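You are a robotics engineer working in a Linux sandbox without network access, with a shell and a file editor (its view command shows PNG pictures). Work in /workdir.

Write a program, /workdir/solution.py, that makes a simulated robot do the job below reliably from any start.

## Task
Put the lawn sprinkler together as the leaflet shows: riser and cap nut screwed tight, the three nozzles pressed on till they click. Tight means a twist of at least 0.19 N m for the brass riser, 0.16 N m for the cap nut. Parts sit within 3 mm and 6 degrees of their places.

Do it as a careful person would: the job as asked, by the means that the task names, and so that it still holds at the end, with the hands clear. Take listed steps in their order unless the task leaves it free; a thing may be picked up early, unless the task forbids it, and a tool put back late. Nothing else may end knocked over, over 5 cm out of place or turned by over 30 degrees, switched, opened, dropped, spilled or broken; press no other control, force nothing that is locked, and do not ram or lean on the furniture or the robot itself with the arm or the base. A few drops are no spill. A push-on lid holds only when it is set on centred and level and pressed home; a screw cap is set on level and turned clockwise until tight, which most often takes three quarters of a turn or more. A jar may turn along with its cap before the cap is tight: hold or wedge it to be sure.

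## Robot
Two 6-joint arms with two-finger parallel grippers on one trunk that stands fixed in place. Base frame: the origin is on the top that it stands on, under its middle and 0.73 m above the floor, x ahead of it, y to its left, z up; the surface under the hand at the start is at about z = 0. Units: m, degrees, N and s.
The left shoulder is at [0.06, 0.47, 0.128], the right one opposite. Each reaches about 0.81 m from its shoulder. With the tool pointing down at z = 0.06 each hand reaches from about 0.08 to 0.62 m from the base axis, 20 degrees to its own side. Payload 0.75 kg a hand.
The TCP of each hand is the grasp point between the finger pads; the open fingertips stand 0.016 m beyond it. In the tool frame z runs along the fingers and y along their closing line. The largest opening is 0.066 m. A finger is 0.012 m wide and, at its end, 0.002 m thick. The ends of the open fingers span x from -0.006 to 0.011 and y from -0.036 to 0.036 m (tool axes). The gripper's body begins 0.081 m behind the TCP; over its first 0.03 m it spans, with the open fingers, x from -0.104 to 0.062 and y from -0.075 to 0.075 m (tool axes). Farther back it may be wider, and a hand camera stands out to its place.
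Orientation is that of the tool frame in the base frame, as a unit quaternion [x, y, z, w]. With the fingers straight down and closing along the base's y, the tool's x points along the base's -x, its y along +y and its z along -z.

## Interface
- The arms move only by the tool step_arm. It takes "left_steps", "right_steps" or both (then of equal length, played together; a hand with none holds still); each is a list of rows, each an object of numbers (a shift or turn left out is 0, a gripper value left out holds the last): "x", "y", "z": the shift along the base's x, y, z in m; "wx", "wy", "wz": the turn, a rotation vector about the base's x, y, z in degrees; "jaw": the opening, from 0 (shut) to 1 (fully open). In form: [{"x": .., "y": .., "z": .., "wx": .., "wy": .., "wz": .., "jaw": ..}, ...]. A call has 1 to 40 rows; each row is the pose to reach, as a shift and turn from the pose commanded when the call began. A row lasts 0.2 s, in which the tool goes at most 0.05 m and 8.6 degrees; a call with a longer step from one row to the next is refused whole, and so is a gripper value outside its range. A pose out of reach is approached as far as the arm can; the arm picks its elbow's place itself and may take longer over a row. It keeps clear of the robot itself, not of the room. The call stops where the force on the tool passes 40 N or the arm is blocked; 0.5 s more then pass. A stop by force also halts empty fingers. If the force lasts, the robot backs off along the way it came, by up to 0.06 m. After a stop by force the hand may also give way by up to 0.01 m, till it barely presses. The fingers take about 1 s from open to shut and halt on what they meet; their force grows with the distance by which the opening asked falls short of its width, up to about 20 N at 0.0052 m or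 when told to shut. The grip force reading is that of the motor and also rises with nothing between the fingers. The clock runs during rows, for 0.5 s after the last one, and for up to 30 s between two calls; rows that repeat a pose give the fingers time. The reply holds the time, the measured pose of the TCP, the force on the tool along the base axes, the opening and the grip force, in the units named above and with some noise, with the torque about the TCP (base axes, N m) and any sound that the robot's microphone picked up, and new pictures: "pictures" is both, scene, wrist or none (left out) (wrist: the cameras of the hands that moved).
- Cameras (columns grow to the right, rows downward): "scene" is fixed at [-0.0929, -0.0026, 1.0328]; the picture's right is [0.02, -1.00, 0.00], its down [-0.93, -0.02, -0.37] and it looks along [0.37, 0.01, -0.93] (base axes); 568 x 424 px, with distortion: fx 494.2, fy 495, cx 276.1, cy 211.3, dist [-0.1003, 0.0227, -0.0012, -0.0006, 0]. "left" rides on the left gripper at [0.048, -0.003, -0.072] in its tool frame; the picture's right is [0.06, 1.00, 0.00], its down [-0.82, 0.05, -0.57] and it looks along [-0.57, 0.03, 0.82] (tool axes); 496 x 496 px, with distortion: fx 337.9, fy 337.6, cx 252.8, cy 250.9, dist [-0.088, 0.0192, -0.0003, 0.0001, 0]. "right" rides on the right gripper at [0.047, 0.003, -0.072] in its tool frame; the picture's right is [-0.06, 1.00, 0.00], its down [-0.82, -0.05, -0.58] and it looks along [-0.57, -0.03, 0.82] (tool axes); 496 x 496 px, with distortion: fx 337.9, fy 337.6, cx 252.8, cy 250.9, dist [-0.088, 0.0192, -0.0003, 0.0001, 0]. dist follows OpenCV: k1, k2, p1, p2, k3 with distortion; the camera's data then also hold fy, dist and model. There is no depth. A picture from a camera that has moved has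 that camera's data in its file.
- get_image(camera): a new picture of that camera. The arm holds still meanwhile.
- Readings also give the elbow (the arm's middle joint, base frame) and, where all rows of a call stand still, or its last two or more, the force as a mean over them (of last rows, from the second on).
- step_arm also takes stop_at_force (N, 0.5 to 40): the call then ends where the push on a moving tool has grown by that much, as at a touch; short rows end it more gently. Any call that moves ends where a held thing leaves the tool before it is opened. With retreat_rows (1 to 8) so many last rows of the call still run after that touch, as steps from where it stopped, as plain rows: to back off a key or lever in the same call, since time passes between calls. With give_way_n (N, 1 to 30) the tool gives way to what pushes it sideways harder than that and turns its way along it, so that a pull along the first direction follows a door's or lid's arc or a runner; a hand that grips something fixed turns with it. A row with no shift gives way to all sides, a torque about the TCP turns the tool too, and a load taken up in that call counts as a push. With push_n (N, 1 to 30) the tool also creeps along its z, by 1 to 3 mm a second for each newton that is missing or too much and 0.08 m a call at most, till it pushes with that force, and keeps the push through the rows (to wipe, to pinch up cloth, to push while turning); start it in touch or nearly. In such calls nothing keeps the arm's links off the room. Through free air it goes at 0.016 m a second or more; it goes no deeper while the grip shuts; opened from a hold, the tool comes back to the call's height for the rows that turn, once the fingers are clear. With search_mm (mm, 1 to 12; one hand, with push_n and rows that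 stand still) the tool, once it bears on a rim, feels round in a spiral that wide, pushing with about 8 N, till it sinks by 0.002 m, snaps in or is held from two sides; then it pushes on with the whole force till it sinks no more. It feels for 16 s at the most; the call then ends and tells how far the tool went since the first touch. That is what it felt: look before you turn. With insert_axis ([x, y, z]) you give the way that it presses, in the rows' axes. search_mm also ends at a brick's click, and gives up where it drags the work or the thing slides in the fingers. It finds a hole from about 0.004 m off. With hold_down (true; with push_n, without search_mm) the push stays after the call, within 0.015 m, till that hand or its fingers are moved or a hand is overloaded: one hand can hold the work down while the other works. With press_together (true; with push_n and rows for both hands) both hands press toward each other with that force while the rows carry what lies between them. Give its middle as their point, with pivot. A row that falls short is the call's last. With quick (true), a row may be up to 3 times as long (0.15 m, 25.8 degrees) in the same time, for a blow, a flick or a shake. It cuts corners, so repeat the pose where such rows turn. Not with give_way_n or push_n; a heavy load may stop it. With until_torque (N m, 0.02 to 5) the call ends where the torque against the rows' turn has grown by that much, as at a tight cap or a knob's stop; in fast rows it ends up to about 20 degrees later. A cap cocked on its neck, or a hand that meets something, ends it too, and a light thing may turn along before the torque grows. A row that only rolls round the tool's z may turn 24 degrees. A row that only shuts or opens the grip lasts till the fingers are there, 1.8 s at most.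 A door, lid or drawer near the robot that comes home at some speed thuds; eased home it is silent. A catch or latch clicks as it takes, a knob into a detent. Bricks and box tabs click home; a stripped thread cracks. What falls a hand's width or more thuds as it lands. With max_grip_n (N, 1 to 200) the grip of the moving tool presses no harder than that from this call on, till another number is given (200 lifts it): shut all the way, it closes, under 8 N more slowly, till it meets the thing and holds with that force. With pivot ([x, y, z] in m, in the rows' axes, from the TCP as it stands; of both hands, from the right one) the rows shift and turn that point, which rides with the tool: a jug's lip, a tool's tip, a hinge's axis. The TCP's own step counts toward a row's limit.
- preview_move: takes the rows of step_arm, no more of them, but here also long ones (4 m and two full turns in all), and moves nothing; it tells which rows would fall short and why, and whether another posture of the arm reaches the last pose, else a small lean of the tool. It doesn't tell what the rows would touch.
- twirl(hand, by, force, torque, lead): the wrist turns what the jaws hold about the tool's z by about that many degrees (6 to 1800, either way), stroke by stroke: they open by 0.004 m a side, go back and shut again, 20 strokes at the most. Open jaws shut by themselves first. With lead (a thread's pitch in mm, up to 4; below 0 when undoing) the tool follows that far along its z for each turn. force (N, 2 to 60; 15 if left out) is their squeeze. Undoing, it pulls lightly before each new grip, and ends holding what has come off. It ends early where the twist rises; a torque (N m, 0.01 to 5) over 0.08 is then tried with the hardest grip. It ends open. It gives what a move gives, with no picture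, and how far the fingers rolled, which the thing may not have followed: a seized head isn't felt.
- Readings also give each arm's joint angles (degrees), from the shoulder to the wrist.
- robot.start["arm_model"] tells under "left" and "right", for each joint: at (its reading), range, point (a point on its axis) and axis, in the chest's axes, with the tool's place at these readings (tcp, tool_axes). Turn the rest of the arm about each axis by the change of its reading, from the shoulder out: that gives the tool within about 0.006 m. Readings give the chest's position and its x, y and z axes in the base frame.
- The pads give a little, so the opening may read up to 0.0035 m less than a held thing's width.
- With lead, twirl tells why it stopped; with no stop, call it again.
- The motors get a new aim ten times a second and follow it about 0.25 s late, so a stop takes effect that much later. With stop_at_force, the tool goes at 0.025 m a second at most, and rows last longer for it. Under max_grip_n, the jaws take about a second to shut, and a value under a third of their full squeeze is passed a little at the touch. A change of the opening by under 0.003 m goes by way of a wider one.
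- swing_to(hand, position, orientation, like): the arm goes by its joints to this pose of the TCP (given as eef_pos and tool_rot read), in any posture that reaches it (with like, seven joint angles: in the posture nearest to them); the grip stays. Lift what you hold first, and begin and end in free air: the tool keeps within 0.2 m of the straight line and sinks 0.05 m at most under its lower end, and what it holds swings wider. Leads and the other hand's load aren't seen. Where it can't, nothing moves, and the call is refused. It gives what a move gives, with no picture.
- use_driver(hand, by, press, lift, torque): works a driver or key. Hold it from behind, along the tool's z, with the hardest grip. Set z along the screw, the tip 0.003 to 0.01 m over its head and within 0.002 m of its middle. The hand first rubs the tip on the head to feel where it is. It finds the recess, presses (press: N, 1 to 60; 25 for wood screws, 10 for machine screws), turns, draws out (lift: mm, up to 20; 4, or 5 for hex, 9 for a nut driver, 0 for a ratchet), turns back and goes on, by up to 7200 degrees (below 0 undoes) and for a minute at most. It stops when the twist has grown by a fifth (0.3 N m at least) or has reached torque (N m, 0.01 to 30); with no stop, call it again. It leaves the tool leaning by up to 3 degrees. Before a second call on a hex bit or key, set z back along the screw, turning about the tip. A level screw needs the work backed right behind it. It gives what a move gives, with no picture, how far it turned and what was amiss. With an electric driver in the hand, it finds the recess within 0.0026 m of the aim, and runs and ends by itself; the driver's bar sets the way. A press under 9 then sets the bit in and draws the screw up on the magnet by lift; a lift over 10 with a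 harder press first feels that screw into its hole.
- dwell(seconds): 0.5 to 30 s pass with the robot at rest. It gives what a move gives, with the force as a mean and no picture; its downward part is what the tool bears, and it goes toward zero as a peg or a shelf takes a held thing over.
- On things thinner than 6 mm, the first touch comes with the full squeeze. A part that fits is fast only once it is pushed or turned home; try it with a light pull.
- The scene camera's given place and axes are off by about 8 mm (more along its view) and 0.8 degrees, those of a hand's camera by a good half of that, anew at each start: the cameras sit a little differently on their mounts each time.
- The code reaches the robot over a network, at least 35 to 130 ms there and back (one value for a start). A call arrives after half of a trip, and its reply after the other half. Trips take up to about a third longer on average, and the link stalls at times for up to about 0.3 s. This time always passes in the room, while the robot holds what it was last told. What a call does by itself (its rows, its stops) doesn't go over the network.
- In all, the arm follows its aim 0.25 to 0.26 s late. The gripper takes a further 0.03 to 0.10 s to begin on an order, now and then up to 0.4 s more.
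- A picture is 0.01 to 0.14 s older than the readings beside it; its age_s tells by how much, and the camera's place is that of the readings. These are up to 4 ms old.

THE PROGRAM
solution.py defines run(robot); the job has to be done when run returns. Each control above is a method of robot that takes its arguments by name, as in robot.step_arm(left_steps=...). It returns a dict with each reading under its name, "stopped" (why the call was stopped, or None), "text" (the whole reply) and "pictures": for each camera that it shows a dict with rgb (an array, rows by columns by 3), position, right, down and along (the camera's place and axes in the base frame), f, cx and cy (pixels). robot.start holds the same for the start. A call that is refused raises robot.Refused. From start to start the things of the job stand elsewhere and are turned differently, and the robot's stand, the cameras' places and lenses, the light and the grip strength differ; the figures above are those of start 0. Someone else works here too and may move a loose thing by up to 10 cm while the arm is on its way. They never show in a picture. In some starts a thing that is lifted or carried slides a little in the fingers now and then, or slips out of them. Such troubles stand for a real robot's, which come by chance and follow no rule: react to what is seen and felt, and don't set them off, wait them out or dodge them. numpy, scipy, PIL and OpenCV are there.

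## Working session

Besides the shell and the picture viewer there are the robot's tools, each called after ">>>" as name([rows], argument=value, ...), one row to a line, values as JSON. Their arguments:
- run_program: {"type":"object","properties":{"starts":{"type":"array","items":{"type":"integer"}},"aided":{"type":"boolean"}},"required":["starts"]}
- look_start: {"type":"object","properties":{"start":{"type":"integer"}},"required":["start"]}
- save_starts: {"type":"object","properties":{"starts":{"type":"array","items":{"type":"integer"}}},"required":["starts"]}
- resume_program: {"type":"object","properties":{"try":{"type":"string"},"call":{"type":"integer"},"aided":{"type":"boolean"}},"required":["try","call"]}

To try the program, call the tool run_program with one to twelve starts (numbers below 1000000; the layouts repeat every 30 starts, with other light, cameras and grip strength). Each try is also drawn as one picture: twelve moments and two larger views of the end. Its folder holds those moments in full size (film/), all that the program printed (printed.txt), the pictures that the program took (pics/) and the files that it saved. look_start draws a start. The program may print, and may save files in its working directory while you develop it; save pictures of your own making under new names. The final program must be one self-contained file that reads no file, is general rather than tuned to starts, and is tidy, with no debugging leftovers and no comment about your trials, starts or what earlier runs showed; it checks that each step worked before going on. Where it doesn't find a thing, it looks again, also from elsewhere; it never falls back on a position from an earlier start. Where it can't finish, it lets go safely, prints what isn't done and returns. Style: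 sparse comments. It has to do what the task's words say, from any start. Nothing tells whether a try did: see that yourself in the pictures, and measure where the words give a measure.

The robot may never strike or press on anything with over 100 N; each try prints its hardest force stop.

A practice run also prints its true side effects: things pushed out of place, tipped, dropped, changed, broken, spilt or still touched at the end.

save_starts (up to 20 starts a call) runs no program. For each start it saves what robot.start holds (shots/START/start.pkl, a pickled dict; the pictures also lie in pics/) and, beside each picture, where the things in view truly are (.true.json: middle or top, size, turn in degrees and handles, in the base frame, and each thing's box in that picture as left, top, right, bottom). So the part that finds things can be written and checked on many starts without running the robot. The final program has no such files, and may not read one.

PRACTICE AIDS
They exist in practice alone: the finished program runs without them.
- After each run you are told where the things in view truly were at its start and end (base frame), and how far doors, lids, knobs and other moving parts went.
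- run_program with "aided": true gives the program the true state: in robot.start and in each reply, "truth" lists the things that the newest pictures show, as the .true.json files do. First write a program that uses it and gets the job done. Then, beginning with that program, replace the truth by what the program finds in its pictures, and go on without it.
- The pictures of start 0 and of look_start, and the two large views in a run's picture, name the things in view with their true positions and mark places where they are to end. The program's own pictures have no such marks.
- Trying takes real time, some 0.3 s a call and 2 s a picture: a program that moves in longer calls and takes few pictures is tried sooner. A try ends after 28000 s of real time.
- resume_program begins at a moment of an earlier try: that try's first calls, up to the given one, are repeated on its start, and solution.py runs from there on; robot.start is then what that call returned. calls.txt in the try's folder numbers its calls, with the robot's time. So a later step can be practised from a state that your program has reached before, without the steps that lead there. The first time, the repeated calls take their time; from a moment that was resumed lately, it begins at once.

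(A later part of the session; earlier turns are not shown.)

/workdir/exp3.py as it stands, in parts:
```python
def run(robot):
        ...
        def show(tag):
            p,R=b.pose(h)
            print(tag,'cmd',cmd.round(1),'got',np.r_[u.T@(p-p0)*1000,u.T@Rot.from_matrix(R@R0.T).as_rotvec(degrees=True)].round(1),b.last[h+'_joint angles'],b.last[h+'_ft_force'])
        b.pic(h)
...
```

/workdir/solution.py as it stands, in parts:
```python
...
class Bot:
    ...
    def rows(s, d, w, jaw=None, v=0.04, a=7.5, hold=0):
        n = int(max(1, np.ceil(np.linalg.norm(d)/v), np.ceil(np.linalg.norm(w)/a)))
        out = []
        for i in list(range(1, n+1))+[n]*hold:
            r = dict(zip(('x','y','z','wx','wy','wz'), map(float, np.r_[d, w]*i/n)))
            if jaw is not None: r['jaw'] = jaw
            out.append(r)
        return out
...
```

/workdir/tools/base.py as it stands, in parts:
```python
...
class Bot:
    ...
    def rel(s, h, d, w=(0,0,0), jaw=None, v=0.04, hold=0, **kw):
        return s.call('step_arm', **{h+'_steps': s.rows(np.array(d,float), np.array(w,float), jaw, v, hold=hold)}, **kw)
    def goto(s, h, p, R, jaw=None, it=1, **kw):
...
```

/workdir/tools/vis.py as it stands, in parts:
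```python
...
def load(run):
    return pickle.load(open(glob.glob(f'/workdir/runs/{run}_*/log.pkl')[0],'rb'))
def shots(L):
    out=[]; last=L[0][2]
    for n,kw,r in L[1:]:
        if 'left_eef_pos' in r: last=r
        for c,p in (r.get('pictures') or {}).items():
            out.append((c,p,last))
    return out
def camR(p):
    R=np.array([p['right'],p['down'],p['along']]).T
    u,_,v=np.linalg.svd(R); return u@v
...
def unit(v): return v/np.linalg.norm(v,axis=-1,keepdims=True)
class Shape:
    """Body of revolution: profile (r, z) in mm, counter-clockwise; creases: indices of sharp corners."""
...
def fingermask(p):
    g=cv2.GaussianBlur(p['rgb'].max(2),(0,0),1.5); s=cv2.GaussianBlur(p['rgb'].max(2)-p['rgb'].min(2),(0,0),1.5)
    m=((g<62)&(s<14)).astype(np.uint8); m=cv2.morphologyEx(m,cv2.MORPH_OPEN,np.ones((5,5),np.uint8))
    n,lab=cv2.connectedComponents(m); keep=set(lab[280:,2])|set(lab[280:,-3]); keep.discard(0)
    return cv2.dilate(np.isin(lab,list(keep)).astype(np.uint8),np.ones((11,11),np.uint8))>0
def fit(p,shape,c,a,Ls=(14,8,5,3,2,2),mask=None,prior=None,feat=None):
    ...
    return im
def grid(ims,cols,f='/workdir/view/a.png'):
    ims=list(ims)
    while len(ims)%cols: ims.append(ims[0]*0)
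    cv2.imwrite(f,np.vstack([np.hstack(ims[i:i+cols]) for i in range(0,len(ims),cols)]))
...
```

```bash
cd /workdir; head -66 runs/006_start0/printed.txt | sed 's/  */ /g; s/\.0,/,/g'
```

```text
1 cmd [0. 1. 0. 0. 0. 0.] got [ 0.1 0. -1.2 0.1 0.2 -0. ] [55.1, 31.4, 0, 59.7, 0.2, 89.5, 1.8] [-5.2, 8, 0.0]
1 cmd [0. 2. 0. 0. 0. 0.] got [ 0.3 0. -1.3 0.1 0.2 -0. ] [55.1, 31.4, 0, 59.7, 0.2, 89.5, 1.8] [-1.7, 2.5, 0.9]
1 cmd [0. 3. 0. 0. 0. 0.] got [ 0.4 1. -1.5 0.1 0.2 -0. ] [55, 31.4, 0, 59.7, 0.2, 89.5, 1.8] [-0.6, -0.3, 1.9]
1 cmd [0. 4. 0. 0. 0. 0.] got [ 1. 1.8 -1.6 0.1 -0.1 0. ] [54.9, 31.4, 0, 59.7, 0.2, 89.3, 1.7] [2.1, -2.6, 4.1]
1 cmd [0. 6. 0. 0. 0. 0.] got [ 1. 3.4 -1.8 0.1 -0.1 0. ] [54.7, 31.4, 0, 59.7, 0.2, 89.3, 1.5] [0.9, -1.6, 2.7]
1 cmd [0. 8. 0. 0. 0. 0.] got [ 1. 4.6 -2. 0.1 -0.1 0.2] [54.6, 31.4, 0, 59.7, 0.2, 89.2, 1.4] [-3.4, 4.2, 0.4]
1 cmd [0. 7. 0. 0. 0. 0.] got [ 1. 4.6 -2.1 0. 0. 0.1] [54.6, 31.4, 0, 59.7, 0.2, 89.2, 1.4] [-7.2, 9.1, -2.6]
1 cmd [0. 6. 0. 0. 0. 0.] got [ 1.1 4.7 -2.1 0. 0. 0.1] [54.6, 31.4, 0, 59.7, 0.2, 89.3, 1.4] [-6.9, 9.3, -1.6]
1 cmd [0. 5. 0. 0. 0. 0.] got [ 1.1 4.7 -2.1 0.1 0.1 0.1] [54.6, 31.4, 0, 59.7, 0.2, 89.3, 1.4] [-8.4, 11.6, -2.6]
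1 cmd [0. 4. 0. 0. 0. 0.] got [ 1. 3.8 -2.7 0.1 0.1 -0. ] [54.7, 31.5, 0, 59.7, 0.2, 89.3, 1.5] [-7.2, 12.1, -4.2]
1 cmd [0. 2. 0. 0. 0. 0.] got [ 1. 1.3 -2.3 0.1 0.1 -0. ] [55, 31.6, 0, 59.5, 0.2, 89.5, 1.7] [-9.7, 13.6, -4.3]
1 cmd [0. 0. 0. 0. 0. 0.] got [ 1. 0.6 -2.3 0.1 0.1 -0. ] [55.1, 31.6, 0, 59.5, 0.1, 89.5, 1.8] [-4.8, 7.9, -0.9]
1 cmd [ 0. -2. 0. 0. 0. 0.] got [ 1.1 -1.7 -2.5 0.1 0.1 -0. ] [55.3, 31.6, 0, 59.5, 0.1, 89.5, 2.0] [-6.9, 9.9, -2.0]
1 cmd [ 0. -4. 0. 0. 0. 0.] got [ 0.8 -3.7 -2.5 0.2 0.2 -0. ] [55.6, 31.6, 0, 59.5, 0.1, 89.5, 2.3] [-9.4, 13.8, -4.0]
1 cmd [ 0. -8. 0. 0. 0. 0.] got [ 0.9 -7.7 -2.7 0.2 0.2 -0. ] [56, 31.7, 0, 59.4, 0.1, 89.5, 2.8] [-4.8, 8.8, -0.6]
1 cmd [0. 0. 0. 0. 0. 0.] got [ 1.2 -0.8 -2.5 0.2 0.2 0.2] [55.2, 31.7, 0, 59.4, 0.1, 89.5, 2.1] [-4.1, 6, -1.9]
0 cmd [1. 0. 0. 0. 0. 0.] got [ 1.2 -0.7 -2.6 0.2 0.2 0.2] [55.2, 31.7, 0, 59.4, 0.1, 89.5, 2.1] [-5.9, 9.6, -1.1]
0 cmd [2. 0. 0. 0. 0. 0.] got [ 1.8 -0.9 -2.2 0.1 0.1 0.2] [55.2, 31.8, 0, 59.1, 0.1, 89.6, 2.1] [-9.1, 13.6, -4.0]
0 cmd [3. 0. 0. 0. 0. 0.] got [ 3.2 -0.7 -3. 0.1 0.1 0.2] [55.2, 32.1, 0, 58.7, 0.1, 89.7, 2.1] [-8.8, 13.5, -4.4]
0 cmd [4. 0. 0. 0. 0. 0.] got [ 4.3 -0.9 -3.8 0.1 0.1 0.2] [55.2, 32.4, 0, 58.3, 0.1, 89.8, 2.1] [-8.9, 13.9, -3.9]
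0 cmd [6. 0. 0. 0. 0. 0.] got [ 7. -0.9 -2.4 0.1 0.1 0.2] [55.2, 33.1, 0, 57, 0.1, 90.5, 2.1] [-8.8, 13.9, -3.4]
0 cmd [8. 0. 0. 0. 0. 0.] got [ 8.6 -0.9 -2.2 0.1 0.1 0.2] [55.2, 33.5, 0, 56.1, 0.1, 90.9, 2.1] [-9.5, 14, -4.7]
0 cmd [7. 0. 0. 0. 0. 0.] got [ 8.8 -0.9 -2.4 0.1 0.1 0.2] [55.2, 33.6, 0, 56.1, 0.1, 90.9, 2.1] [-0.5, -0.4, 1.9]
0 cmd [6. 0. 0. 0. 0. 0.] got [ 8.5 -0.9 -3.1 0.2 0.2 0.2] [55.2, 33.6, 0, 56.2, 0.1, 90.8, 2.1] [4.1, -6.6, 3.3]
0 cmd [5. 0. 0. 0. 0. 0.] got [ 8.1 -0.9 -5.1 0.1 0.3 0.2] [55.2, 33.6, 0, 56.6, 0.1, 90.6, 2.1] [5.4, -8.4, 3.5]
0 cmd [4. 0. 0. 0. 0. 0.] got [ 7. -0.7 -7.7 0.2 0.7 0.2] [55.2, 33.6, 0, 57, 0.1, 90.5, 2.1] [8.1, -11.6, 3.6]
0 cmd [2. 0. 0. 0. 0. 0.] got [ 5.5 -0.9 -10.4 0.1 1.1 0.2] [55.2, 33.6, 0, 57.6, 0.1, 90.3, 2.1] [10.5, -14.8, 3.2]
0 cmd [0. 0. 0. 0. 0. 0.] got [ 2.3 -0.6 -13. 0.2 1.4 0.1] [55.2, 33.1, 0, 59, 0.1, 89.7, 2.1] [12.1, -17.1, 3.0]
0 cmd [-2. 0. 0. 0. 0. 0.] got [ 0.2 -0.7 -12.9 0.3 1.3 0.1] [55.2, 32.5, 0, 59.9, 0.1, 89.4, 2.1] [11.8, -16.7, 2.8]
0 cmd [-4. 0. 0. 0. 0. 0.] got [ -1.7 -0.6 -11.9 0.3 1.3 0.1] [55.2, 32, 0, 60.7, 0.1, 89, 2.1] [12.4, -17, 1.7]
0 cmd [-8. 0. 0. 0. 0. 0.] got [ -5.9 -0.5 -11.7 0.3 1.3 0.1] [55.2, 31, 0, 62.4, 0.1, 88.4, 2.1] [11.4, -15.8, 2.4]
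0 cmd [0. 0. 0. 0. 0. 0.] got [-0.7 -0.4 -1.9 0.1 0.1 0.2] [55.2, 31.1, 0, 60.2, 0.1, 89.2, 2.1] [-8.2, 13.2, -4.6]
2 cmd [0. 0. 1. 0. 0. 0.] got [-0.9 -0.3 -1.6 0.2 0.2 0.2] [55.2, 31.2, 0, 60.1, 0.1, 89.4, 2.1] [-8.8, 13, -4.5]
2 cmd [0. 0. 2. 0. 0. 0.] got [-0.9 -0.7 0.1 0.2 0.2 0.2] [55.2, 31.2, 0, 59.7, 0.1, 89.7, 2.1] [-8.7, 13.4, -4.1]
2 cmd [0. 0. 3. 0. 0. 0.] got [-0.8 -0.7 0.2 0.2 0.2 0.2] [55.2, 31.2, 0, 59.7, 0.1, 89.8, 2.1] [-9.9, 11.8, -3.6]
2 cmd [0. 0. 4. 0. 0. 0.] got [ 0.4 -0.4 1.6 0.1 0.1 0.2] [55.2, 31.4, 0, 59.1, 0.1, 90.1, 2.1] [-9.6, 13.9, -4.3]
2 cmd [0. 0. 6. 0. 0. 0.] got [ 0.1 -0.6 2.9 0.2 0.2 0.2] [55.2, 31.4, 0, 58.8, 0.1, 90.4, 2.1] [-8.7, 12.6, -3.4]
2 cmd [0. 0. 8. 0. 0. 0.] got [-0. -0.5 3.9 0.2 0.2 0.2] [55.2, 31.4, 0, 58.6, 0.1, 90.6, 2.1] [-8, 11.6, -5.0]
2 cmd [0. 0. 7. 0. 0. 0.] got [ 0.1 -0.6 4. 0.2 0.2 0.2] [55.2, 31.4, 0, 58.6, 0.1, 90.6, 2.1] [-4.4, 5.3, -2.3]
2 cmd [0. 0. 6. 0. 0. 0.] got [ 0.4 -0.5 4. 0.1 0.1 0.2] [55.2, 31.4, 0, 58.6, 0.1, 90.6, 2.1] [-1.8, 3.5, 0.6]
2 cmd [0. 0. 5. 0. 0. 0.] got [ 0.8 -0.5 3.6 0.2 -0.1 0.2] [55.2, 31.5, 0, 58.6, 0.1, 90.4, 2.1] [-1.3, 2.9, 1.2]
2 cmd [0. 0. 4. 0. 0. 0.] got [ 0.8 -0.5 3.4 0.2 -0.1 0.2] [55.2, 31.5, 0, 58.6, 0.1, 90.4, 2.1] [-5.4, 7.8, -0.7]
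2 cmd [0. 0. 2. 0. 0. 0.] got [ 1.8 -0.5 2.2 0.1 -0.2 0.2] [55.2, 31.5, 0, 58.8, 0.1, 90, 2.1] [2.6, -3.4, 4.5]
2 cmd [0. 0. 0. 0. 0. 0.] got [ 2.2 -0.5 1.1 0.2 -0.3 0.2] [55.2, 31.5, 0, 59, 0.1, 89.7, 2.1] [1.6, -1.5, 4.8]
2 cmd [ 0. 0. -2. 0. 0. 0.] got [ 1.5 -0.5 -3.2 0.1 -0.1 0.2] [55.2, 31.5, 0, 59.7, 0.1, 89.1, 2.1] [2.8, -3.6, 4.9]
2 cmd [ 0. 0. -4. 0. 0. 0.] got [ 1.7 -0.5 -5.1 0.1 -0.1 0.2] [55.2, 31.6, 0, 60.1, 0.1, 88.7, 2.1] [2.9, -3.6, 4.4]
2 cmd [ 0. 0. -8. 0. 0. 0.] got [ 0.4 -0.3 -10.4 0.2 0.2 -0. ] [55.2, 31.6, 0, 61.1, 0.1, 88, 2.0] [4.6, -7.2, 3.0]
2 cmd [0. 0. 0. 0. 0. 0.] got [-0.9 -0.4 -6.9 0.1 0.6 -0. ] [55.2, 31.5, 0, 60.4, 0.1, 89, 2.0] [-5.9, 8.9, -3.6]
3 cmd [0. 0. 0. 0.7 0. 0. ] got [-0.8 1. -5.4 0.7 0.6 -0. ] [55.3, 31.6, 0, 60.2, -0.5, 89.3, 2.0] [-2.3, 4.6, -1.2]
3 cmd [0. 0. 0. 1.4 0. 0. ] got [-0.6 0.6 -5.2 1.3 0.5 -0.1] [55.5, 31.6, 0, 60.1, -1, 89.3, 2.2] [-6, 8.7, -3.2]
3 cmd [0. 0. 0. 2.1 0. 0. ] got [-0.3 0.1 -2.6 2.3 0.4 -0.1] [56, 31.6, 0, 59.6, -2, 89.7, 2.6] [-8.9, 12.9, -4.6]
3 cmd [0. 0. 0. 2.8 0. 0. ] got [ 0.1 1.1 -2.6 3. 0.3 -0.2] [56.1, 31.6, 0, 59.6, -2.7, 89.7, 2.8] [-4.9, 7.7, -1.3]
3 cmd [0. 0. 0. 4.2 0. 0. ] got [ 0. -0.3 -2.6 4.2 0.1 -0.2] [56.7, 31.6, 0, 59.6, -3.8, 89.7, 3.4] [-6.7, 11, -3.1]
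3 cmd [0. 0. 0. 5.6 0. 0. ] got [-0.2 -0.3 -2.2 5.7 0.3 -0.2] [57.4, 31.7, 0, 59.4, -5.4, 90, 3.9] [-7, 9.8, -2.0]
3 cmd [0. 0. 0. 4.9 0. 0. ] got [ 0.9 -1.7 -2. 5.1 -0. -0.3] [57.3, 31.7, 0, 59.4, -4.8, 89.7, 3.8] [-5, 7.6, -2.4]
3 cmd [0. 0. 0. 4.2 0. 0. ] got [ 0.3 -1.8 -2.2 4.6 0.2 -0.3] [57.1, 31.7, 0, 59.4, -4.3, 89.9, 3.6] [-6.6, 10.7, -2.7]
3 cmd [0. 0. 0. 3.5 0. 0. ] got [ 0.1 -0.7 -2.3 3.8 0.2 -0.2] [56.7, 31.7, 0, 59.4, -3.6, 89.9, 3.3] [-6.3, 8.6, -0.3]
3 cmd [0. 0. 0. 2.8 0. 0. ] got [ 0.5 -1.8 -2.6 3.2 0.2 -0.2] [56.5, 31.7, 0, 59.4, -2.9, 89.7, 3.1] [-0.1, -1.8, 2.7]
3 cmd [0. 0. 0. 1.4 0. 0. ] got [ 1.2 -1.3 -3.7 1.7 0.1 -0. ] [56, 31.7, 0, 59.6, -1.6, 89.3, 2.6] [5.5, -8.1, 3.2]
3 cmd [ 0. 0. 0. -0. 0. 0.] got [ 1.1 -2.1 -4.4 0.6 0.2 -0.2] [55.5, 31.7, 0, 59.7, -0.3, 89.2, 2.1] [5.2, -5.9, 2.5]
3 cmd [ 0. 0. 0. -1.4 0. 0. ] got [ 1.2 -1.5 -4.8 -0.9 0.2 0. ] [54.9, 31.7, 0, 59.8, 1.1, 89.1, 1.5] [1.4, -4.1, 2.6]
3 cmd [ 0. 0. 0. -2.8 0. 0. ] got [ 1.4 -0.9 -4.4 -2.3 0.2 0. ] [54.3, 31.7, 0, 59.8, 2.5, 89.1, 1.0] [1.8, -3.5, 2.7]
3 cmd [ 0. 0. 0. -5.6 0. 0. ] got [ 1.4 -0.8 -3.8 -5.2 0.1 0.1] [53.2, 31.6, 0, 59.9, 5.4, 89, -0.2] [-0.4, -0.2, 0.0]
3 cmd [ 0. 0. 0. -0. 0. 0.] got [ 0.1 -2.6 -4.5 -0.3 0.4 -0.3] [55.3, 31.7, 0, 59.8, 0.5, 89.4, 1.8] [-8.8, 11.4, -5.7]
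4 cmd [ 0. 0. 0. -0. 0.7 0. ] got [ 0.2 -1.5 -1.8 -0.1 0.7 -0.2] [55.3, 31.9, 0, 58.8, 0.3, 90.4, 1.8] [-10.1, 14.3, -4.5]
4 cmd [ 0. 0. 0. -0. 1.4 0. ] got [-0. -1.4 -1.6 0.1 1.2 -0.2] [55.3, 32.3, 0, 58.1, 0.3, 91.2, 1.8] [-8.8, 13.3, -4.0]
```

```bash
cd /workdir; cat > tools/kin.py <<'E'
import numpy as np
from scipy.spatial.transform import Rotation as Rot
def rz(a):
    c,s=np.cos(np.radians(a)),np.sin(np.radians(a)); return np.array([[c,-s,0],[s,c,0],[0,0,1.]])
def ry(a):
    c,s=np.cos(np.radians(a)),np.sin(np.radians(a)); return np.array([[c,0,s],[0,1.,0],[-s,0,c]])
def rx(a):
    c,s=np.cos(np.radians(a)),np.sin(np.radians(a)); return np.array([[1.,0,0],[0,c,-s],[0,s,c]])
DOWN=np.diag([-1.,1,-1])
SH={'left':np.array([0.06,0.47,0.128]),'right':np.array([0.06,-0.47,0.128])}
LINK=np.array([[0,0,0],[0.05955,0,0.3],[0,0,0.2],[0,0,0.1],[0,0,0.1047],[0,0,0.095]])
def chain(h,q):
    R=np.eye(3); p=SH[h]; P=[];A=[]
    for i in range(6):
        z=i in(0,3,5); P.append(p); A.append(R[:,2 if z else 1]); R=R@(rz if z else ry)(q[i]); p=p+R@LINK[i]
    return p,R,np.array(P),np.array(A)
def fk(h,q): return chain(h,q)[:2]
def jac(h,q):
    p,R,P,A=chain(h,q); return np.vstack([np.cross(A,p-P).T,A.T])
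def readq(h,r):
    q=np.delete(r[h+'_joint angles'],2).astype(float)
    if h=='left': q[[0,3,5]]*=-1
    return q
def ik(h,p,R,q):
    q=np.array(q,float)
    for _ in range(30):
        p0,R0=fk(h,q); e=np.r_[p-p0,Rot.from_matrix(R@R0.T).as_rotvec()]
        J=jac(h,q); d=np.degrees(np.linalg.solve(J.T@J+1e-8*np.eye(6),J.T@e)); q+=d/max(1,abs(d).max()/15)
        if abs(d).max()<1e-5: break
    return q
def fineq(h,r):
    q=readq(h,r); p,R=fk(h,q); J=jac(h,q)
    e=np.r_[r[h+'_eef_pos']-p,Rot.from_matrix(Rot.from_quat(r[h+'_tool_rot']).as_matrix()@R.T).as_rotvec()]
    W=np.r_[[1/1e-4]*3,[1/8e-4]*3]; J=J*W[:,None]
    return q+np.degrees(np.linalg.solve(J.T@J+np.eye(6)/np.radians(0.04)**2,J.T@(e*W)))
E
cat > /tmp/t.py <<'E'
import sys; sys.path.insert(0,'/workdir/tools')
from vis import *; from kin import *
L=load('006'); h='left'
r=L[0][2]; p=np.array(r[h+'_eef_pos'])+[0,0,0.0]; R=DOWN.copy()
out=[];res=[]
for n,kw,r in L[1:]:
    if n=='step_arm' and h+'_steps' in kw:
        row=kw[h+'_steps'][-1]; p=p+[row[k] for k in 'xyz']; R=Rot.from_rotvec([row[k] for k in('wx','wy','wz')],degrees=True).as_matrix()@R
        q=fineq(h,r); qc=ik(h,p,R,q); tau=jac(h,q).T@np.r_[r[h+'_ft_force'],r[h+'_ft_torque']]
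        out.append(np.r_[q,qc,tau]); res.append(fk(h,readq(h,r))[0]-r[h+'_eef_pos'])
o=np.array(out)[1:]; print(np.mean(res,0),np.std(res,0))
W=900;H=170
im=np.full((H*6,W*2,3),255,np.uint8)
for j in range(6):
    lo,hi=o[:,[j,j+6]].min()-.1,o[:,[j,j+6]].max()+.1
    for k,col in((j,(255,0,0)),(j+6,(0,0,255))):
        pts=np.c_[np.arange(len(o))*9,H*j+H-(o[:,k]-lo)/(hi-lo)*H].astype(np.int32); cv2.polylines(im,[pts],False,col,1,cv2.LINE_AA)
    e=o[:,j+6]-o[:,j]; k=np.polyfit(e,o[:,12+j],1)
    for y,col in((e,(0,120,0)),((o[:,12+j]-k[1])/k[0],(200,0,200))):
        pts=np.c_[W+np.arange(len(o))*9,H*j+H-(y-e.min()+.05)/(np.ptp(e)+.1)*H].astype(np.int32); cv2.polylines(im,[pts],False,col,1,cv2.LINE_AA)
    cv2.putText(im,f'j{j} range {hi-lo:.2f}  lag {e.min():.2f}..{e.max():.2f}',(5,H*j+15),0,.5,(0,0,0)); cv2.line(im,(0,H*j),(2*W,H*j),(0,0,0))
    print(j,k,np.std(o[:,12+j]-np.polyval(k,e)))
cv2.imwrite('view/a.png',im)
E
python3 /tmp/t.py
```

```text
[-0.      0.0001  0.    ] [0.0002 0.0002 0.0003]
0 [-0.5965 -0.024 ] 0.268746587191287
1 [0.9847 0.5106] 1.025327646324314
2 [-5.9023  4.2925] 2.0916278636476147
3 [-0.3063  0.0494] 0.10532997952290298
4 [5.793  8.4231] 1.8926790239409814
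5 [-0.0523 -0.0198] 0.021714284091098657
```

View /workdir/view/a.png

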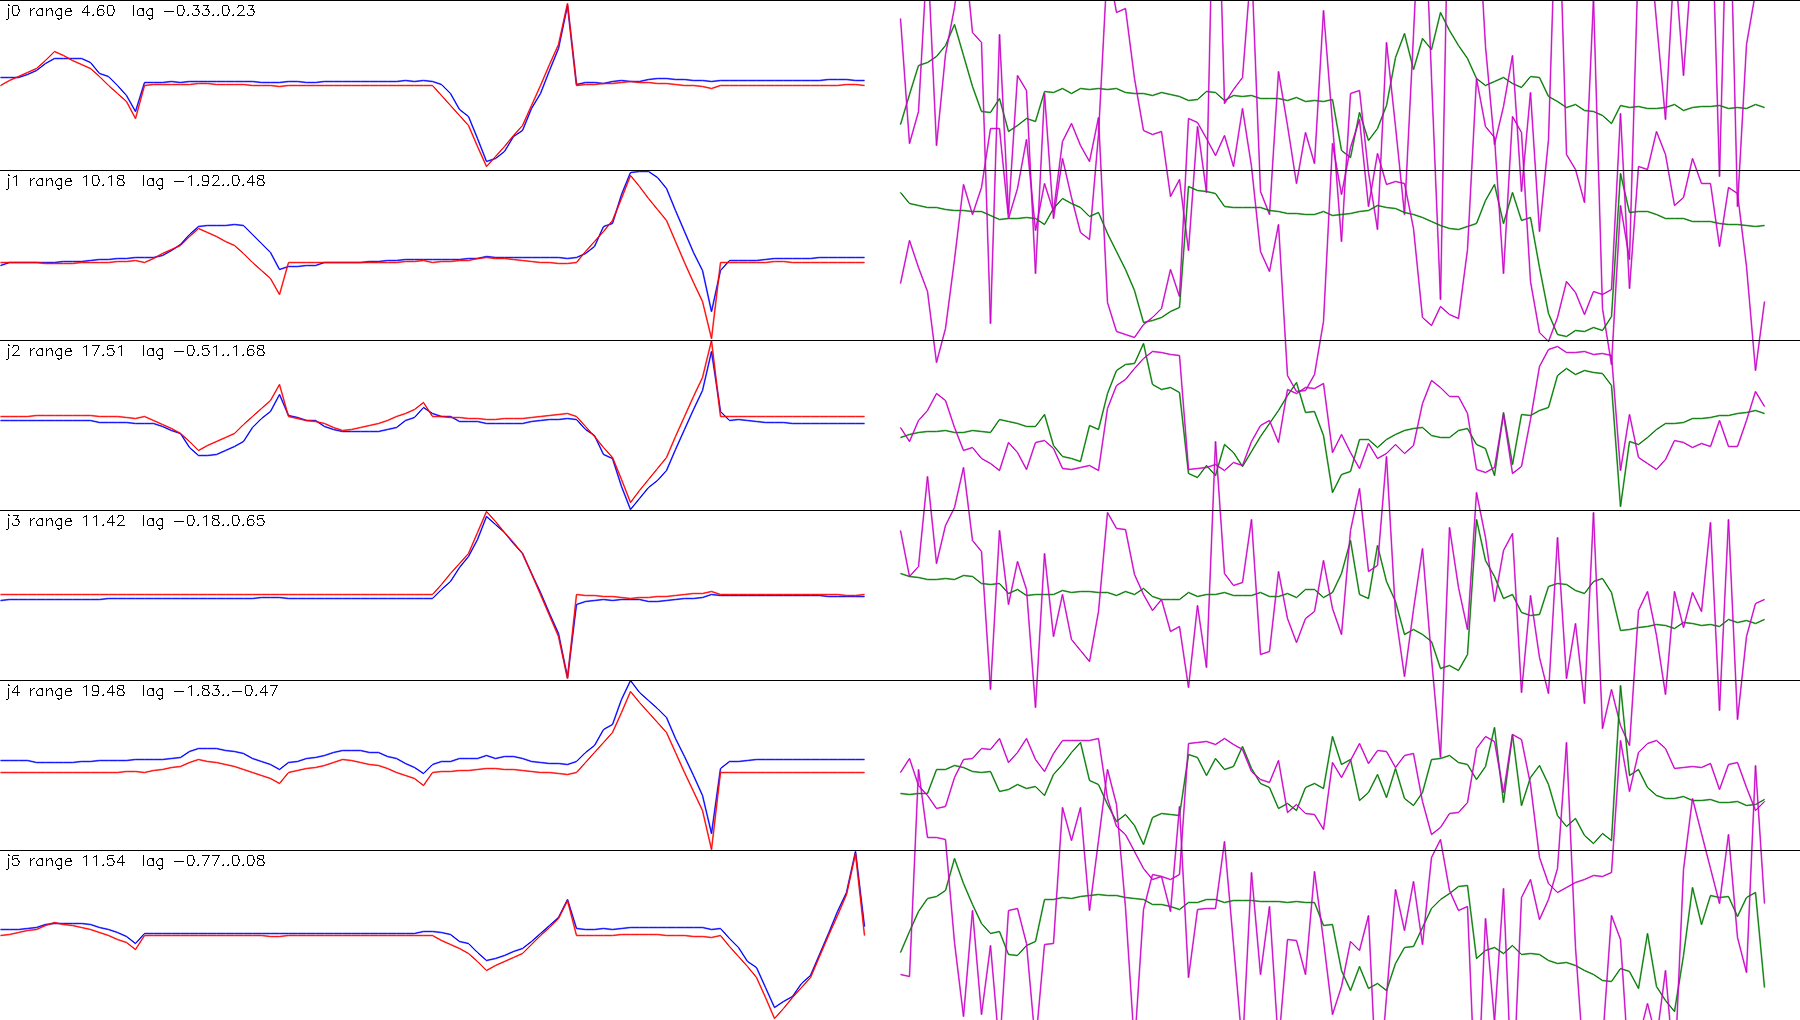

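```bash
cd /workdir; cat > /tmp/t.py <<'E'
import sys; sys.path.insert(0,'/workdir/tools')
from vis import *; from kin import *
S=shots(load('006'))
def foot(R0=82,zr=5,rb=20.9,rh=10.4,top=43.7): return Shape([(0,0),(R0,0),(R0,zr),(rb,24),(rb,top),(rh,top),(rh,20),(0,20)],creases=(4,5),skip=(3,6))
F=foot(); u=rz(-53)
for i,(cn,p,l) in enumerate(S):
    R=camR(p); dc,da=([-8,-10,-7],[0.3,2.7,57.3])
    c0=R.T@([0.365,0.03,0.012]-p['position']); c=c0+R.T@dc/1000; a=unit(R.T@da)
    m=fingermask(p)
    c,a,info=fit(p,F,c,a,(20,14,8,5),m,[.02,.02,.02,.002,.002])
    c,a,info=fit(p,F,c,a,(5,3,2,2),m)
    print(i,(u.T@R@(c-c0)*1000).round(2),np.degrees(u.T@R@a)[:2].round(2),(u.T@R@(c+a*.044-c0)*1000).round(2),fineq(cn,l).round(1),p['age_s'])
print(np.sqrt(np.diag(info['cov']))*[1e3,1e3,1e3,57,57])
E
python3 /tmp/t.py
```

```text
0 [  3.57 -16.1   -7.82] [-1.65  1.98] [  2.31 -14.57  36.14] [-55.1  31.2  59.7  -0.2  89.5  -1.8] 0.04
1 [  3.73 -15.75  -7.7 ] [-1.6   1.92] [  2.5  -14.27  36.26] [-54.6  31.4  59.7  -0.2  89.2  -1.4] 0.036
2 [  3.45 -15.82  -7.84] [-1.63  1.91] [  2.2  -14.35  36.11] [-54.7  31.5  59.7  -0.2  89.3  -1.5] 0.045
3 [  3.76 -16.26  -8.1 ] [-1.59  1.91] [  2.54 -14.8   35.86] [-56.   31.7  59.4  -0.1  89.5  -2.8] 0.027
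4 [  3.52 -16.23  -7.86] [-1.64  1.97] [  2.26 -14.72  36.1 ] [-55.2  31.7  59.4  -0.1  89.5  -2.1] 0.045
5 [  3.78 -15.84  -7.96] [-1.41  1.92] [  2.7  -14.37  36.  ] [-55.2  33.5  56.1  -0.1  90.9  -2.1] 0.031
6 [  3.38 -15.61  -8.12] [-1.67  1.88] [  2.09 -14.16  35.84] [-55.2  33.7  57.   -0.1  90.5  -2.1] 0.041
7 [  3.1  -15.82  -7.5 ] [-1.67  2.  ] [  1.82 -14.29  36.46] [-55.3  31.   62.4  -0.1  88.4  -2.1] 0.045
8 [  3.67 -16.14  -7.77] [-1.65  1.97] [  2.4  -14.63  36.19] [-55.2  31.1  60.2  -0.1  89.2  -2.1] 0.014
9 [  3.8  -16.49  -8.01] [-1.59  1.97] [  2.58 -14.98  35.94] [-55.2  31.4  58.6  -0.1  90.6  -2.1] 0.03
10 [  3.76 -16.08  -8.02] [-1.62  2.  ] [  2.52 -14.54  35.94] [-55.2  31.5  58.6  -0.1  90.4  -2.1] 0.016
11 [  3.52 -15.65  -7.96] [-1.69  1.95] [  2.22 -14.16  36.  ] [-55.2  31.6  61.1  -0.1  88.   -2. ] 0.031
12 [  3.32 -16.05  -7.69] [-1.64  2.  ] [  2.06 -14.52  36.27] [-55.2  31.5  60.4  -0.1  89.   -2. ] 0.039
13 [  2.6  -15.62  -8.88] [-1.36  2.09] [  1.56 -14.01  35.08] [-57.4  31.7  59.4   5.4  90.   -3.9] 0.036
14 [  3.07 -16.07  -8.21] [-1.5   1.97] [  1.91 -14.55  35.74] [-56.5  31.7  59.4   2.9  89.7  -3.1] 0.046
15 [  4.59 -16.6   -6.71] [-1.91  1.95] [  3.12 -15.11  37.24] [-53.2  31.6  59.9  -5.4  89.    0.2] 0.027
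16 [  3.57 -15.58  -7.83] [-1.64  1.89] [  2.31 -14.13  36.13] [-55.3  31.7  59.8  -0.5  89.4  -1.8] 0.045
17 [  2.62 -16.43  -8.42] [-1.48  2.13] [  1.48 -14.79  35.53] [-55.2  36.8  50.6  -0.2  98.6  -1.7] 0.042
18 [  2.79 -16.04  -8.25] [-1.58  2.04] [  1.58 -14.47  35.7 ] [-55.1  35.8  54.5  -0.3  94.3  -1.7] 0.029
19 [  3.9  -15.09  -7.17] [-1.69  1.83] [  2.6  -13.69  36.79] [-55.2  28.5  66.8   0.1  81.1  -1.8] 0.024
20 [  3.62 -16.11  -7.69] [-1.65  1.89] [  2.35 -14.66  36.27] [-55.2  30.9  60.6   0.1  88.6  -1.7] 0.042
21 [  3.73 -16.14  -7.75] [-1.68  1.97] [  2.43 -14.63  36.21] [-55.2  31.6  59.5   0.1  89.6  -7.1] 0.025
22 [  3.8  -16.13  -8.03] [-1.65  1.98] [  2.54 -14.61  35.93] [-55.2  31.6  59.4   0.1  89.6  -5. ] 0.035
23 [  3.52 -15.8   -7.71] [-1.6   1.95] [  2.29 -14.3   36.24] [-55.2  31.7  59.4   0.   89.6   3.5] 0.016
24 [  3.68 -16.    -7.82] [-1.67  1.88] [  2.4  -14.55  36.14] [-55.2  31.7  59.4   0.   89.6  -1.6] 0.024
[0.0668 0.0835 0.1405 0.1313 0.1296]
```

```bash
cd /workdir; cat > tools/base.py <<'E'
import numpy as np, cv2, pickle, time, os, sys
from scipy.spatial.transform import Rotation as Rot
np.set_printoptions(precision=4, suppress=True, linewidth=160)
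E
cat tools/kin.py | grep -v import >> tools/base.py; cat >> tools/base.py <<'E'
LO=np.array([-172,-100,20,-170,-100,-170.]); HI=np.array([172,68,174,170,122,170.])
BAND=np.array([0.2,1.05,0.65,0.28,0.42,0.33])
def ika(h,p,R):
    w=p-0.1997*R[:,2]-SH[h]; q1=np.degrees(np.arctan2(w[1],w[0])); r=np.hypot(w[0],w[1]); d=np.hypot(r,w[2])
    L=np.hypot(.05955,.3); b=np.arctan2(.05955,.3); c=(d*d-L*L-.09)/(.6*L)
    if abs(c)>1: return None
    e=np.arccos(c); q2=np.degrees(np.arctan2(r,w[2])-np.arctan2(.3*np.sin(e),L+.3*np.cos(e))-b); q3=np.degrees(e+b)
    M=(rz(q1)@ry(q2+q3)).T@R
    q=np.r_[q1,q2,q3,np.degrees([np.arctan2(M[1,2],M[0,2]),np.arccos(M[2,2]),np.arctan2(M[2,1],-M[2,0])])]
    return q
def feasible(q): return q is not None and (q>LO).all() and (q<HI).all() and q[4]>15
class Bot:
    def __init__(s, robot):
        s.r = robot; s.last = robot.start; s.log = [('start', None, robot.start)]
        s.lag={h:np.zeros(6) for h in SH}; s.q={h:fineq(h,s.last) for h in SH}
    def call(s, name, **kw):
        rep = getattr(s.r, name)(**kw)
        s.log.append((name, kw, rep))
        if 'left_eef_pos' in rep:
            s.last = rep
            for h in SH:
                q=fineq(h,rep); s.lag[h]=np.clip(s.lag[h]-(q-s.q[h]),-1.3*BAND,1.3*BAND); s.q[h]=q
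        return rep
    def pose(s, h): return fk(h,s.q[h])
    def path(s,h,Q,jaw=None,**kw):
        q=s.q[h]; lag=s.lag[h].copy(); C=[q+lag]
        for qn in Q:
            d=qn-q; lag=np.where(abs(d)>0.04,np.sign(d)*BAND,lag); q=qn; C.append(q+lag)
        p0,R0=fk(h,C[0]); rows=[]
        for a,b in zip(C,C[1:]):
            pa,Ra=fk(h,a); pb,Rb=fk(h,b)
            n=int(max(np.linalg.norm(pb-pa)/0.047,np.degrees(Rot.from_matrix(Rb@Ra.T).magnitude())/8.2))+1
            for i in range(1,n+1):
                p,R=fk(h,a+(b-a)*i/n)
                r=dict(zip(('x','y','z','wx','wy','wz'),map(float,np.r_[p-p0,Rot.from_matrix(R@R0.T).as_rotvec(degrees=True)])))
                if jaw is not None: r['jaw']=jaw
                rows.append(r)
        s.lag[h]=C[-1]-s.q[h]
        return s.call('step_arm',**{h+'_steps':rows},**kw)
    def goq(s,h,q,jaw=None,**kw):
        p0,R0=s.pose(h); p,R=fk(h,q); d=q-s.q[h]
        n=int(max(np.linalg.norm(p-p0)/0.04,abs(d).max()/7.5))+1
        if n>30:
            s.goq(h,s.q[h]+d/2,jaw); return s.goq(h,q,jaw,**kw)
        return s.path(h,[s.q[h]+d*i/n for i in range(1,n+1)],jaw,**kw)
    def pic(s, c):
        return s.call('get_image', camera=c)
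    def save(s):
        pickle.dump(s.log, open('log.pkl','wb'))
def truth(rep, name):
    return [x for x in rep['truth'] if x['name']==name]
E
cat > exp4.py <<'E'
def run(robot):
    b = Bot(robot); rng=np.random.default_rng(1)
    f=np.array(truth(robot.start,'sprinkler foot')[0]['centre'])-[0.019,0,0]
    park={'left':ika('left',np.array([0.25,0.42,0.22]),DOWN),'right':ika('right',np.array([0.2,-0.35,0.26]),DOWN)}
    try:
        b.goq('right',park['right'])
        for h in SH:
            Q=[]
            while len(Q)<15:
                az=np.degrees(np.arctan2(*(f-SH[h])[1::-1]))
                R=rz(az+rng.uniform(-120,120))@ry(rng.uniform(-30,15))@rx(rng.uniform(-15,15))@DOWN
                if len(Q)<5: R=rz(az+rng.uniform(-15,15))@ry(rng.uniform(-25,0))@DOWN
                v=np.array([-0.4,0,0.9])+rng.uniform(-.25,.25,3)*[1,.5,0] if len(Q)>=5 else np.array([-0.7,0,0.7])
                p=f-R@v*(rng.uniform(.17,.3) if len(Q)>=5 else 0.17+0.045*len(Q))-R@[0.048,0,-0.072]
                q=ika(h,p,R)
                if feasible(q) and 0.135<p[2]<0.3 and 0.14<p[0]<0.41 and abs(q[3])<70: Q.append(q)
            Q=Q[:5][::-1]+sorted(Q[5:],key=lambda q:q[5])
            for q in Q:
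                r=b.goq(h,q); e=b.q[h]-q
                r=b.goq(h,q); print(h,r['stopped'],q.round(1),e.round(2),(b.q[h]-q).round(2)); b.pic(h)
            s=1 if h=='left' else -1
            q=ika(h,np.array([0.33,f[1]+s*0.17,0.125]),rz(-s*40)@DOWN); b.goq(h,q); b.pic(h)
            for j in (0.5,0.0):
                b.call('step_arm',**{h+'_steps':[{'jaw':j}]}); print(b.last[h+'_grip_width']); b.pic(h)
            b.goq(h,park[h],1)
    finally:
        b.save()
E
cat tools/base.py exp4.py > solution.py
```

```text
(no output)
```

>>> run_program(starts=[0,7,9], aided=true)

```text
start 0: the simulator could not run this start; take another

start 7: the simulator could not run this start; take another

start 9: the simulator could not run this start; take another
```

```bash
cd /workdir; ls runs; ls runs/*_start0 | tail -20; for d in runs/00[789]*; do echo $d; cat $d/printed.txt | tail -5; cat $d/calls.txt | tail -3; done; ps aux | head -20
```

```text
002_start1
004_start0
005_start0
006_start0
007_start0
007_start7
007_start9
film
film.png
log.pkl
pics
printed.txt
solution.py

runs/006_start0:
calls.txt
film
film.png
log.pkl
pics
printed.txt
solution.py

runs/007_start0:
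pics
printed.txt
solution.py
runs/007_start0
runs/007_start7
runs/007_start9
USER       PID %CPU %MEM    VSZ   RSS TTY      STAT START   TIME COMMAND
root         1  0.1  0.3  64812 12884 ?        S<Ll Dec22   1:06 /process_api --firecracker-init --addr 0.0.0.0:2024 --max-ws-buffer-size 32768 --block-local-connections --log-vsock-port 5002 --control-vsock-port 5001 --listen-vsock-port 2024 --tcp-readiness-only --auth-required
root         2  0.0  0.0      0     0 ?        S    Dec22   0:00 [kthreadd]
root         3  0.0  0.0      0     0 ?        S    Dec22   0:00 [pool_workqueue_release]
root         4  0.0  0.0      0     0 ?        I<   Dec22   0:00 [kworker/R-rcu_gp]
root         5  0.0  0.0      0     0 ?        I<   Dec22   0:00 [kworker/R-sync_wq]
root         6  0.0  0.0      0     0 ?        I<   Dec22   0:00 [kworker/R-kvfree_rcu_reclaim]
root         7  0.0  0.0      0     0 ?        I<   Dec22   0:00 [kworker/R-slub_flushwq]
root         8  0.0  0.0      0     0 ?        I<   Dec22   0:00 [kworker/R-netns]
root        10  0.0  0.0      0     0 ?        I<   Dec22   0:00 [kworker/0:0H-kblockd]
root        12  0.0  0.0      0     0 ?        I    Dec22   0:00 [kworker/u8:0-ext4-rsv-conversion]
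root        13  0.0  0.0      0     0 ?        I<   Dec22   0:00 [kworker/R-mm_percpu_wq]
root        14  0.0  0.0      0     0 ?        S    Dec22   0:00 [ksoftirqd/0]
root        15  0.0  0.0      0     0 ?        I    Dec22   0:00 [rcu_preempt]
root        16  0.0  0.0      0     0 ?        S    Dec22   0:00 [rcu_exp_par_gp_kthread_worker/0]
root        17  0.0  0.0      0     0 ?        S    Dec22   0:00 [rcu_exp_gp_kthread_worker]
root        18  0.0  0.0      0     0 ?        S    Dec22   0:00 [migration/0]
root        19  0.0  0.0      0     0 ?        I<   Dec22   0:00 [kworker/R-vmap_drain]
root        20  0.0  0.0      0     0 ?        I<   Dec22   0:00 [kworker/R-vmap_drain_helpers]
root        21  0.0  0.0      0     0 ?        S    Dec22   0:00 [cpuhp/0]cat: runs/007_start0/calls.txt: No such file or directory
cat: runs/007_start7/calls.txt: No such file or directory
cat: runs/007_start9/calls.txt: No such file or directory
```

```bash
cd /workdir; ls runs/007_start0/pics; cat > /tmp/t.py <<'E'
exec(open('/workdir/tools/base.py').read())
rng=np.random.default_rng(1)
for fy in (0.03,-0.07,0.13):
  f=np.array([0.365,fy,0.034])
  for h in SH:
    az=np.degrees(np.arctan2(*(f-SH[h])[1::-1])); out=[]
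    for k in range(5):
        n=0
        for t in range(200):
            R=rz(az+rng.uniform(-15,15))@ry(rng.uniform(-25,0))@DOWN
            p=f-R@np.array([-0.7,0,0.7])*(0.17+0.045*k)-R@[0.048,0,-0.072]
            q=ika(h,p,R); n+=bool(feasible(q) and 0.135<p[2]<0.3 and 0.14<p[0]<0.41)
        out.append(n)
    print(fy,h,out)
E
timeout 100 python3 /tmp/t.py
```

```text
000_left.json
000_left.png
000_right.json
000_right.png
000_scene.json
000_scene.png
0.03 left [0, 0, 38, 108, 146]
0.03 right [0, 0, 30, 106, 145]
-0.07 left [0, 0, 24, 108, 153]
-0.07 right [0, 0, 34, 114, 133]
0.13 left [0, 0, 31, 100, 150]
0.13 right [0, 0, 23, 111, 148]
```

```bash
cd /workdir; cat > tools/dog.py <<'E'


def _watchdog(limit):
    import threading, signal, os, time, sys
    def late(*a): raise TimeoutError('watchdog')
    try:
        signal.signal(signal.SIGALRM, late); signal.alarm(int(limit))
    except Exception as e:
        print('no alarm', e)
    def kill():
        threading.Event().wait(limit + 45); sys.stdout.flush(); os._exit(3)
    threading.Thread(target=kill, daemon=True).start()


_plain_run = run


def run(robot):
    _watchdog(LIMIT)
    _plain_run(robot)
E
cat > tools/mock.py <<'E'
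import sys, pickle, json, numpy as np, os
sys.path.insert(0,'/workdir/tools')
import kin
from scipy.spatial.transform import Rotation as Rot
class Mock:
    class Refused(Exception): pass
    def __init__(s,n):
        s.start=pickle.load(open(f'/workdir/shots/{n}/start.pkl','rb')); s.start['truth']=json.load(open(f'/workdir/shots/{n}/pics/000_scene.true.json'))['things']
        s.cur=dict(s.start); s.n=0; s.pics=0; s.t=0
    def step_arm(s,**kw):
        s.n+=1; s.cur=dict(s.cur)
        for h in('left','right'):
            rows=kw.get(h+'_steps')
            if not rows: continue
            assert len(rows)<=40; s.t+=.5+.2*len(rows)
            q=kin.fineq(h,s.cur); p0,R0=kin.fk(h,q)
            for r in rows:
                p=p0+[r.get(k,0) for k in 'xyz']; R=Rot.from_rotvec([r.get(k,0) for k in('wx','wy','wz')],degrees=True).as_matrix()@R0; q=kin.ik(h,p,R,q)
            p,R=kin.fk(h,q); s.cur[h+'_eef_pos']=list(p); s.cur[h+'_tool_rot']=list(Rot.from_matrix(R).as_quat())
            if h=='left': q[[0,3,5]]*=-1
            s.cur[h+'_joint angles']=list(np.insert(q,2,0))
        return s.cur
    def get_image(s,camera): s.pics+=1; return dict(pictures={camera:s.start['pictures'][camera]},truth=s.start['truth'])
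    def __getattr__(s,k): return lambda **kw: s.cur
if __name__=='__main__':
    os.makedirs('/tmp/mock',exist_ok=True); os.chdir('/tmp/mock')
    g={}; exec(open('/workdir/solution.py').read(),g)
    for n in sys.argv[1:]:
        m=Mock(int(n)); g['run'](m); print('MOCK',n,m.n,'calls',m.pics,'pics',m.t,'s')
E
python3 - <<'E'
s=open('/workdir/exp4.py').read()
s=s.replace("while len(Q)<15:","for _ in range(5000):\n                if len(Q)>=14: break").replace("0.17+0.045*len(Q)","0.25+0.03*len(Q)").replace("r=b.goq(h,q); print(h,r['stopped'],q.round(1),e.round(2),(b.q[h]-q).round(2)); b.pic(h)","print(h,r['stopped'],q.round(1),e.round(2)); b.pic(h)")
open('/workdir/exp4.py','w').write(s+"\nLIMIT=600\n")
E
cat tools/base.py exp4.py tools/dog.py > solution.py; timeout 100 python3 tools/mock.py 0 7 9 | grep -A40 MOCK | cut -c1-60 | head -34;  timeout 100 python3 tools/mock.py 0 7 9 | grep MOCK
```

```text
MOCK 0 37 calls 34 pics 62.70000000000001 s
left None [-64.6   4.9  88.4   0.8  82.7 -10.7] [-0.2  -1.05
left None [-68.9   2.2 103.    5.   62.4 -21.5] [-0.2  -1.05
left None [-55.8  14.3  83.2  -1.2  78.1  15.6] [ 0.2   1.05
left None [-57.8  19.3  79.4  -0.7  77.4  10. ] [-0.2   1.05
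left None [-57.8  28.   67.8  -0.2  83.5  12.9] [ 0.2   1.05
left None [ -74.9   33.5   48.4   18.9   88.3 -103.6] [-0.2 
left None [-82.1  12.5  90.5  17.7  55.9 -72.2] [-0.2  -1.05
left None [-70.1  29.6  65.8  10.6  69.3 -71.3] [ 0.2   1.05
left None [-76.6  29.2  67.1  21.   70.2 -67.6] [-0.2  -1.05
left None [-75.1  31.8  61.3  15.4  83.2 -48.1] [ 0.2   1.05
left None [-80.1  19.7  83.8  26.4  68.4 -47.3] [-0.2  -1.05
left None [-56.2  33.3  49.9   0.6  90.9  31.7] [ 0.2   1.05
left None [-47.6  45.9  27.3 -17.3 104.5  60.9] [ 0.2   1.05
left None [-52.9  31.5  60.1 -15.8  74.8  61.6] [-0.2  -1.05
0.066
0.066
right None [ 60.6 -14.1 108.1  -0.7  84.   18. ] [ 0.2   1.0
right None [ 50.6 -22.3 129.2   1.1  58.7  -4.2] [-0.2  -1.0
right None [ 61.7 -12.4 120.7  -4.3  61.3  21.7] [ 0.2   1.0
right None [ 51.8  -2.2 107.9   0.2  71.   -2.8] [-0.2   1.0
right None [ 55.6   5.7 100.6  -0.   73.5  11.7] [ 0.2   1.0
right None [  59.5   12.6   81.5  -10.9   69.  -104.4] [ 0.2
right None [ 53.9  16.1  83.5  -2.9  70.3 -96.4] [-0.2   1.0
right None [ 39.6  10.4  81.3  14.7  83.1 -59.4] [-0.2  -1.0
right None [ 47.3  32.1  44.2   4.7 115.  -12.4] [ 0.2   1.0
right None [ 49.8  -1.1 112.2   5.2  45.  -10.2] [ 0.2  -1.0
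right None [ 75.9   0.9 109.1 -27.4  61.5  69.4] [ 0.2   1.0
right None [60.6 26.9 56.7  2.4 99.7 89.2] [-0.2   1.05 -0.6
right None [ 65.4  29.1  63.4 -10.9  88.3  99.9] [ 0.2   1.0
right None [ 71.4  23.6  72.3 -16.   85.9 100.4] [ 0.2  -1.0
0.066
0.066
MOCK 7 37 calls 34 pics 63.49999999999999 s
MOCK 0 37 calls 34 pics 62.70000000000001 s
MOCK 7 37 calls 34 pics 63.49999999999999 s
MOCK 9 37 calls 34 pics 61.1 s
```

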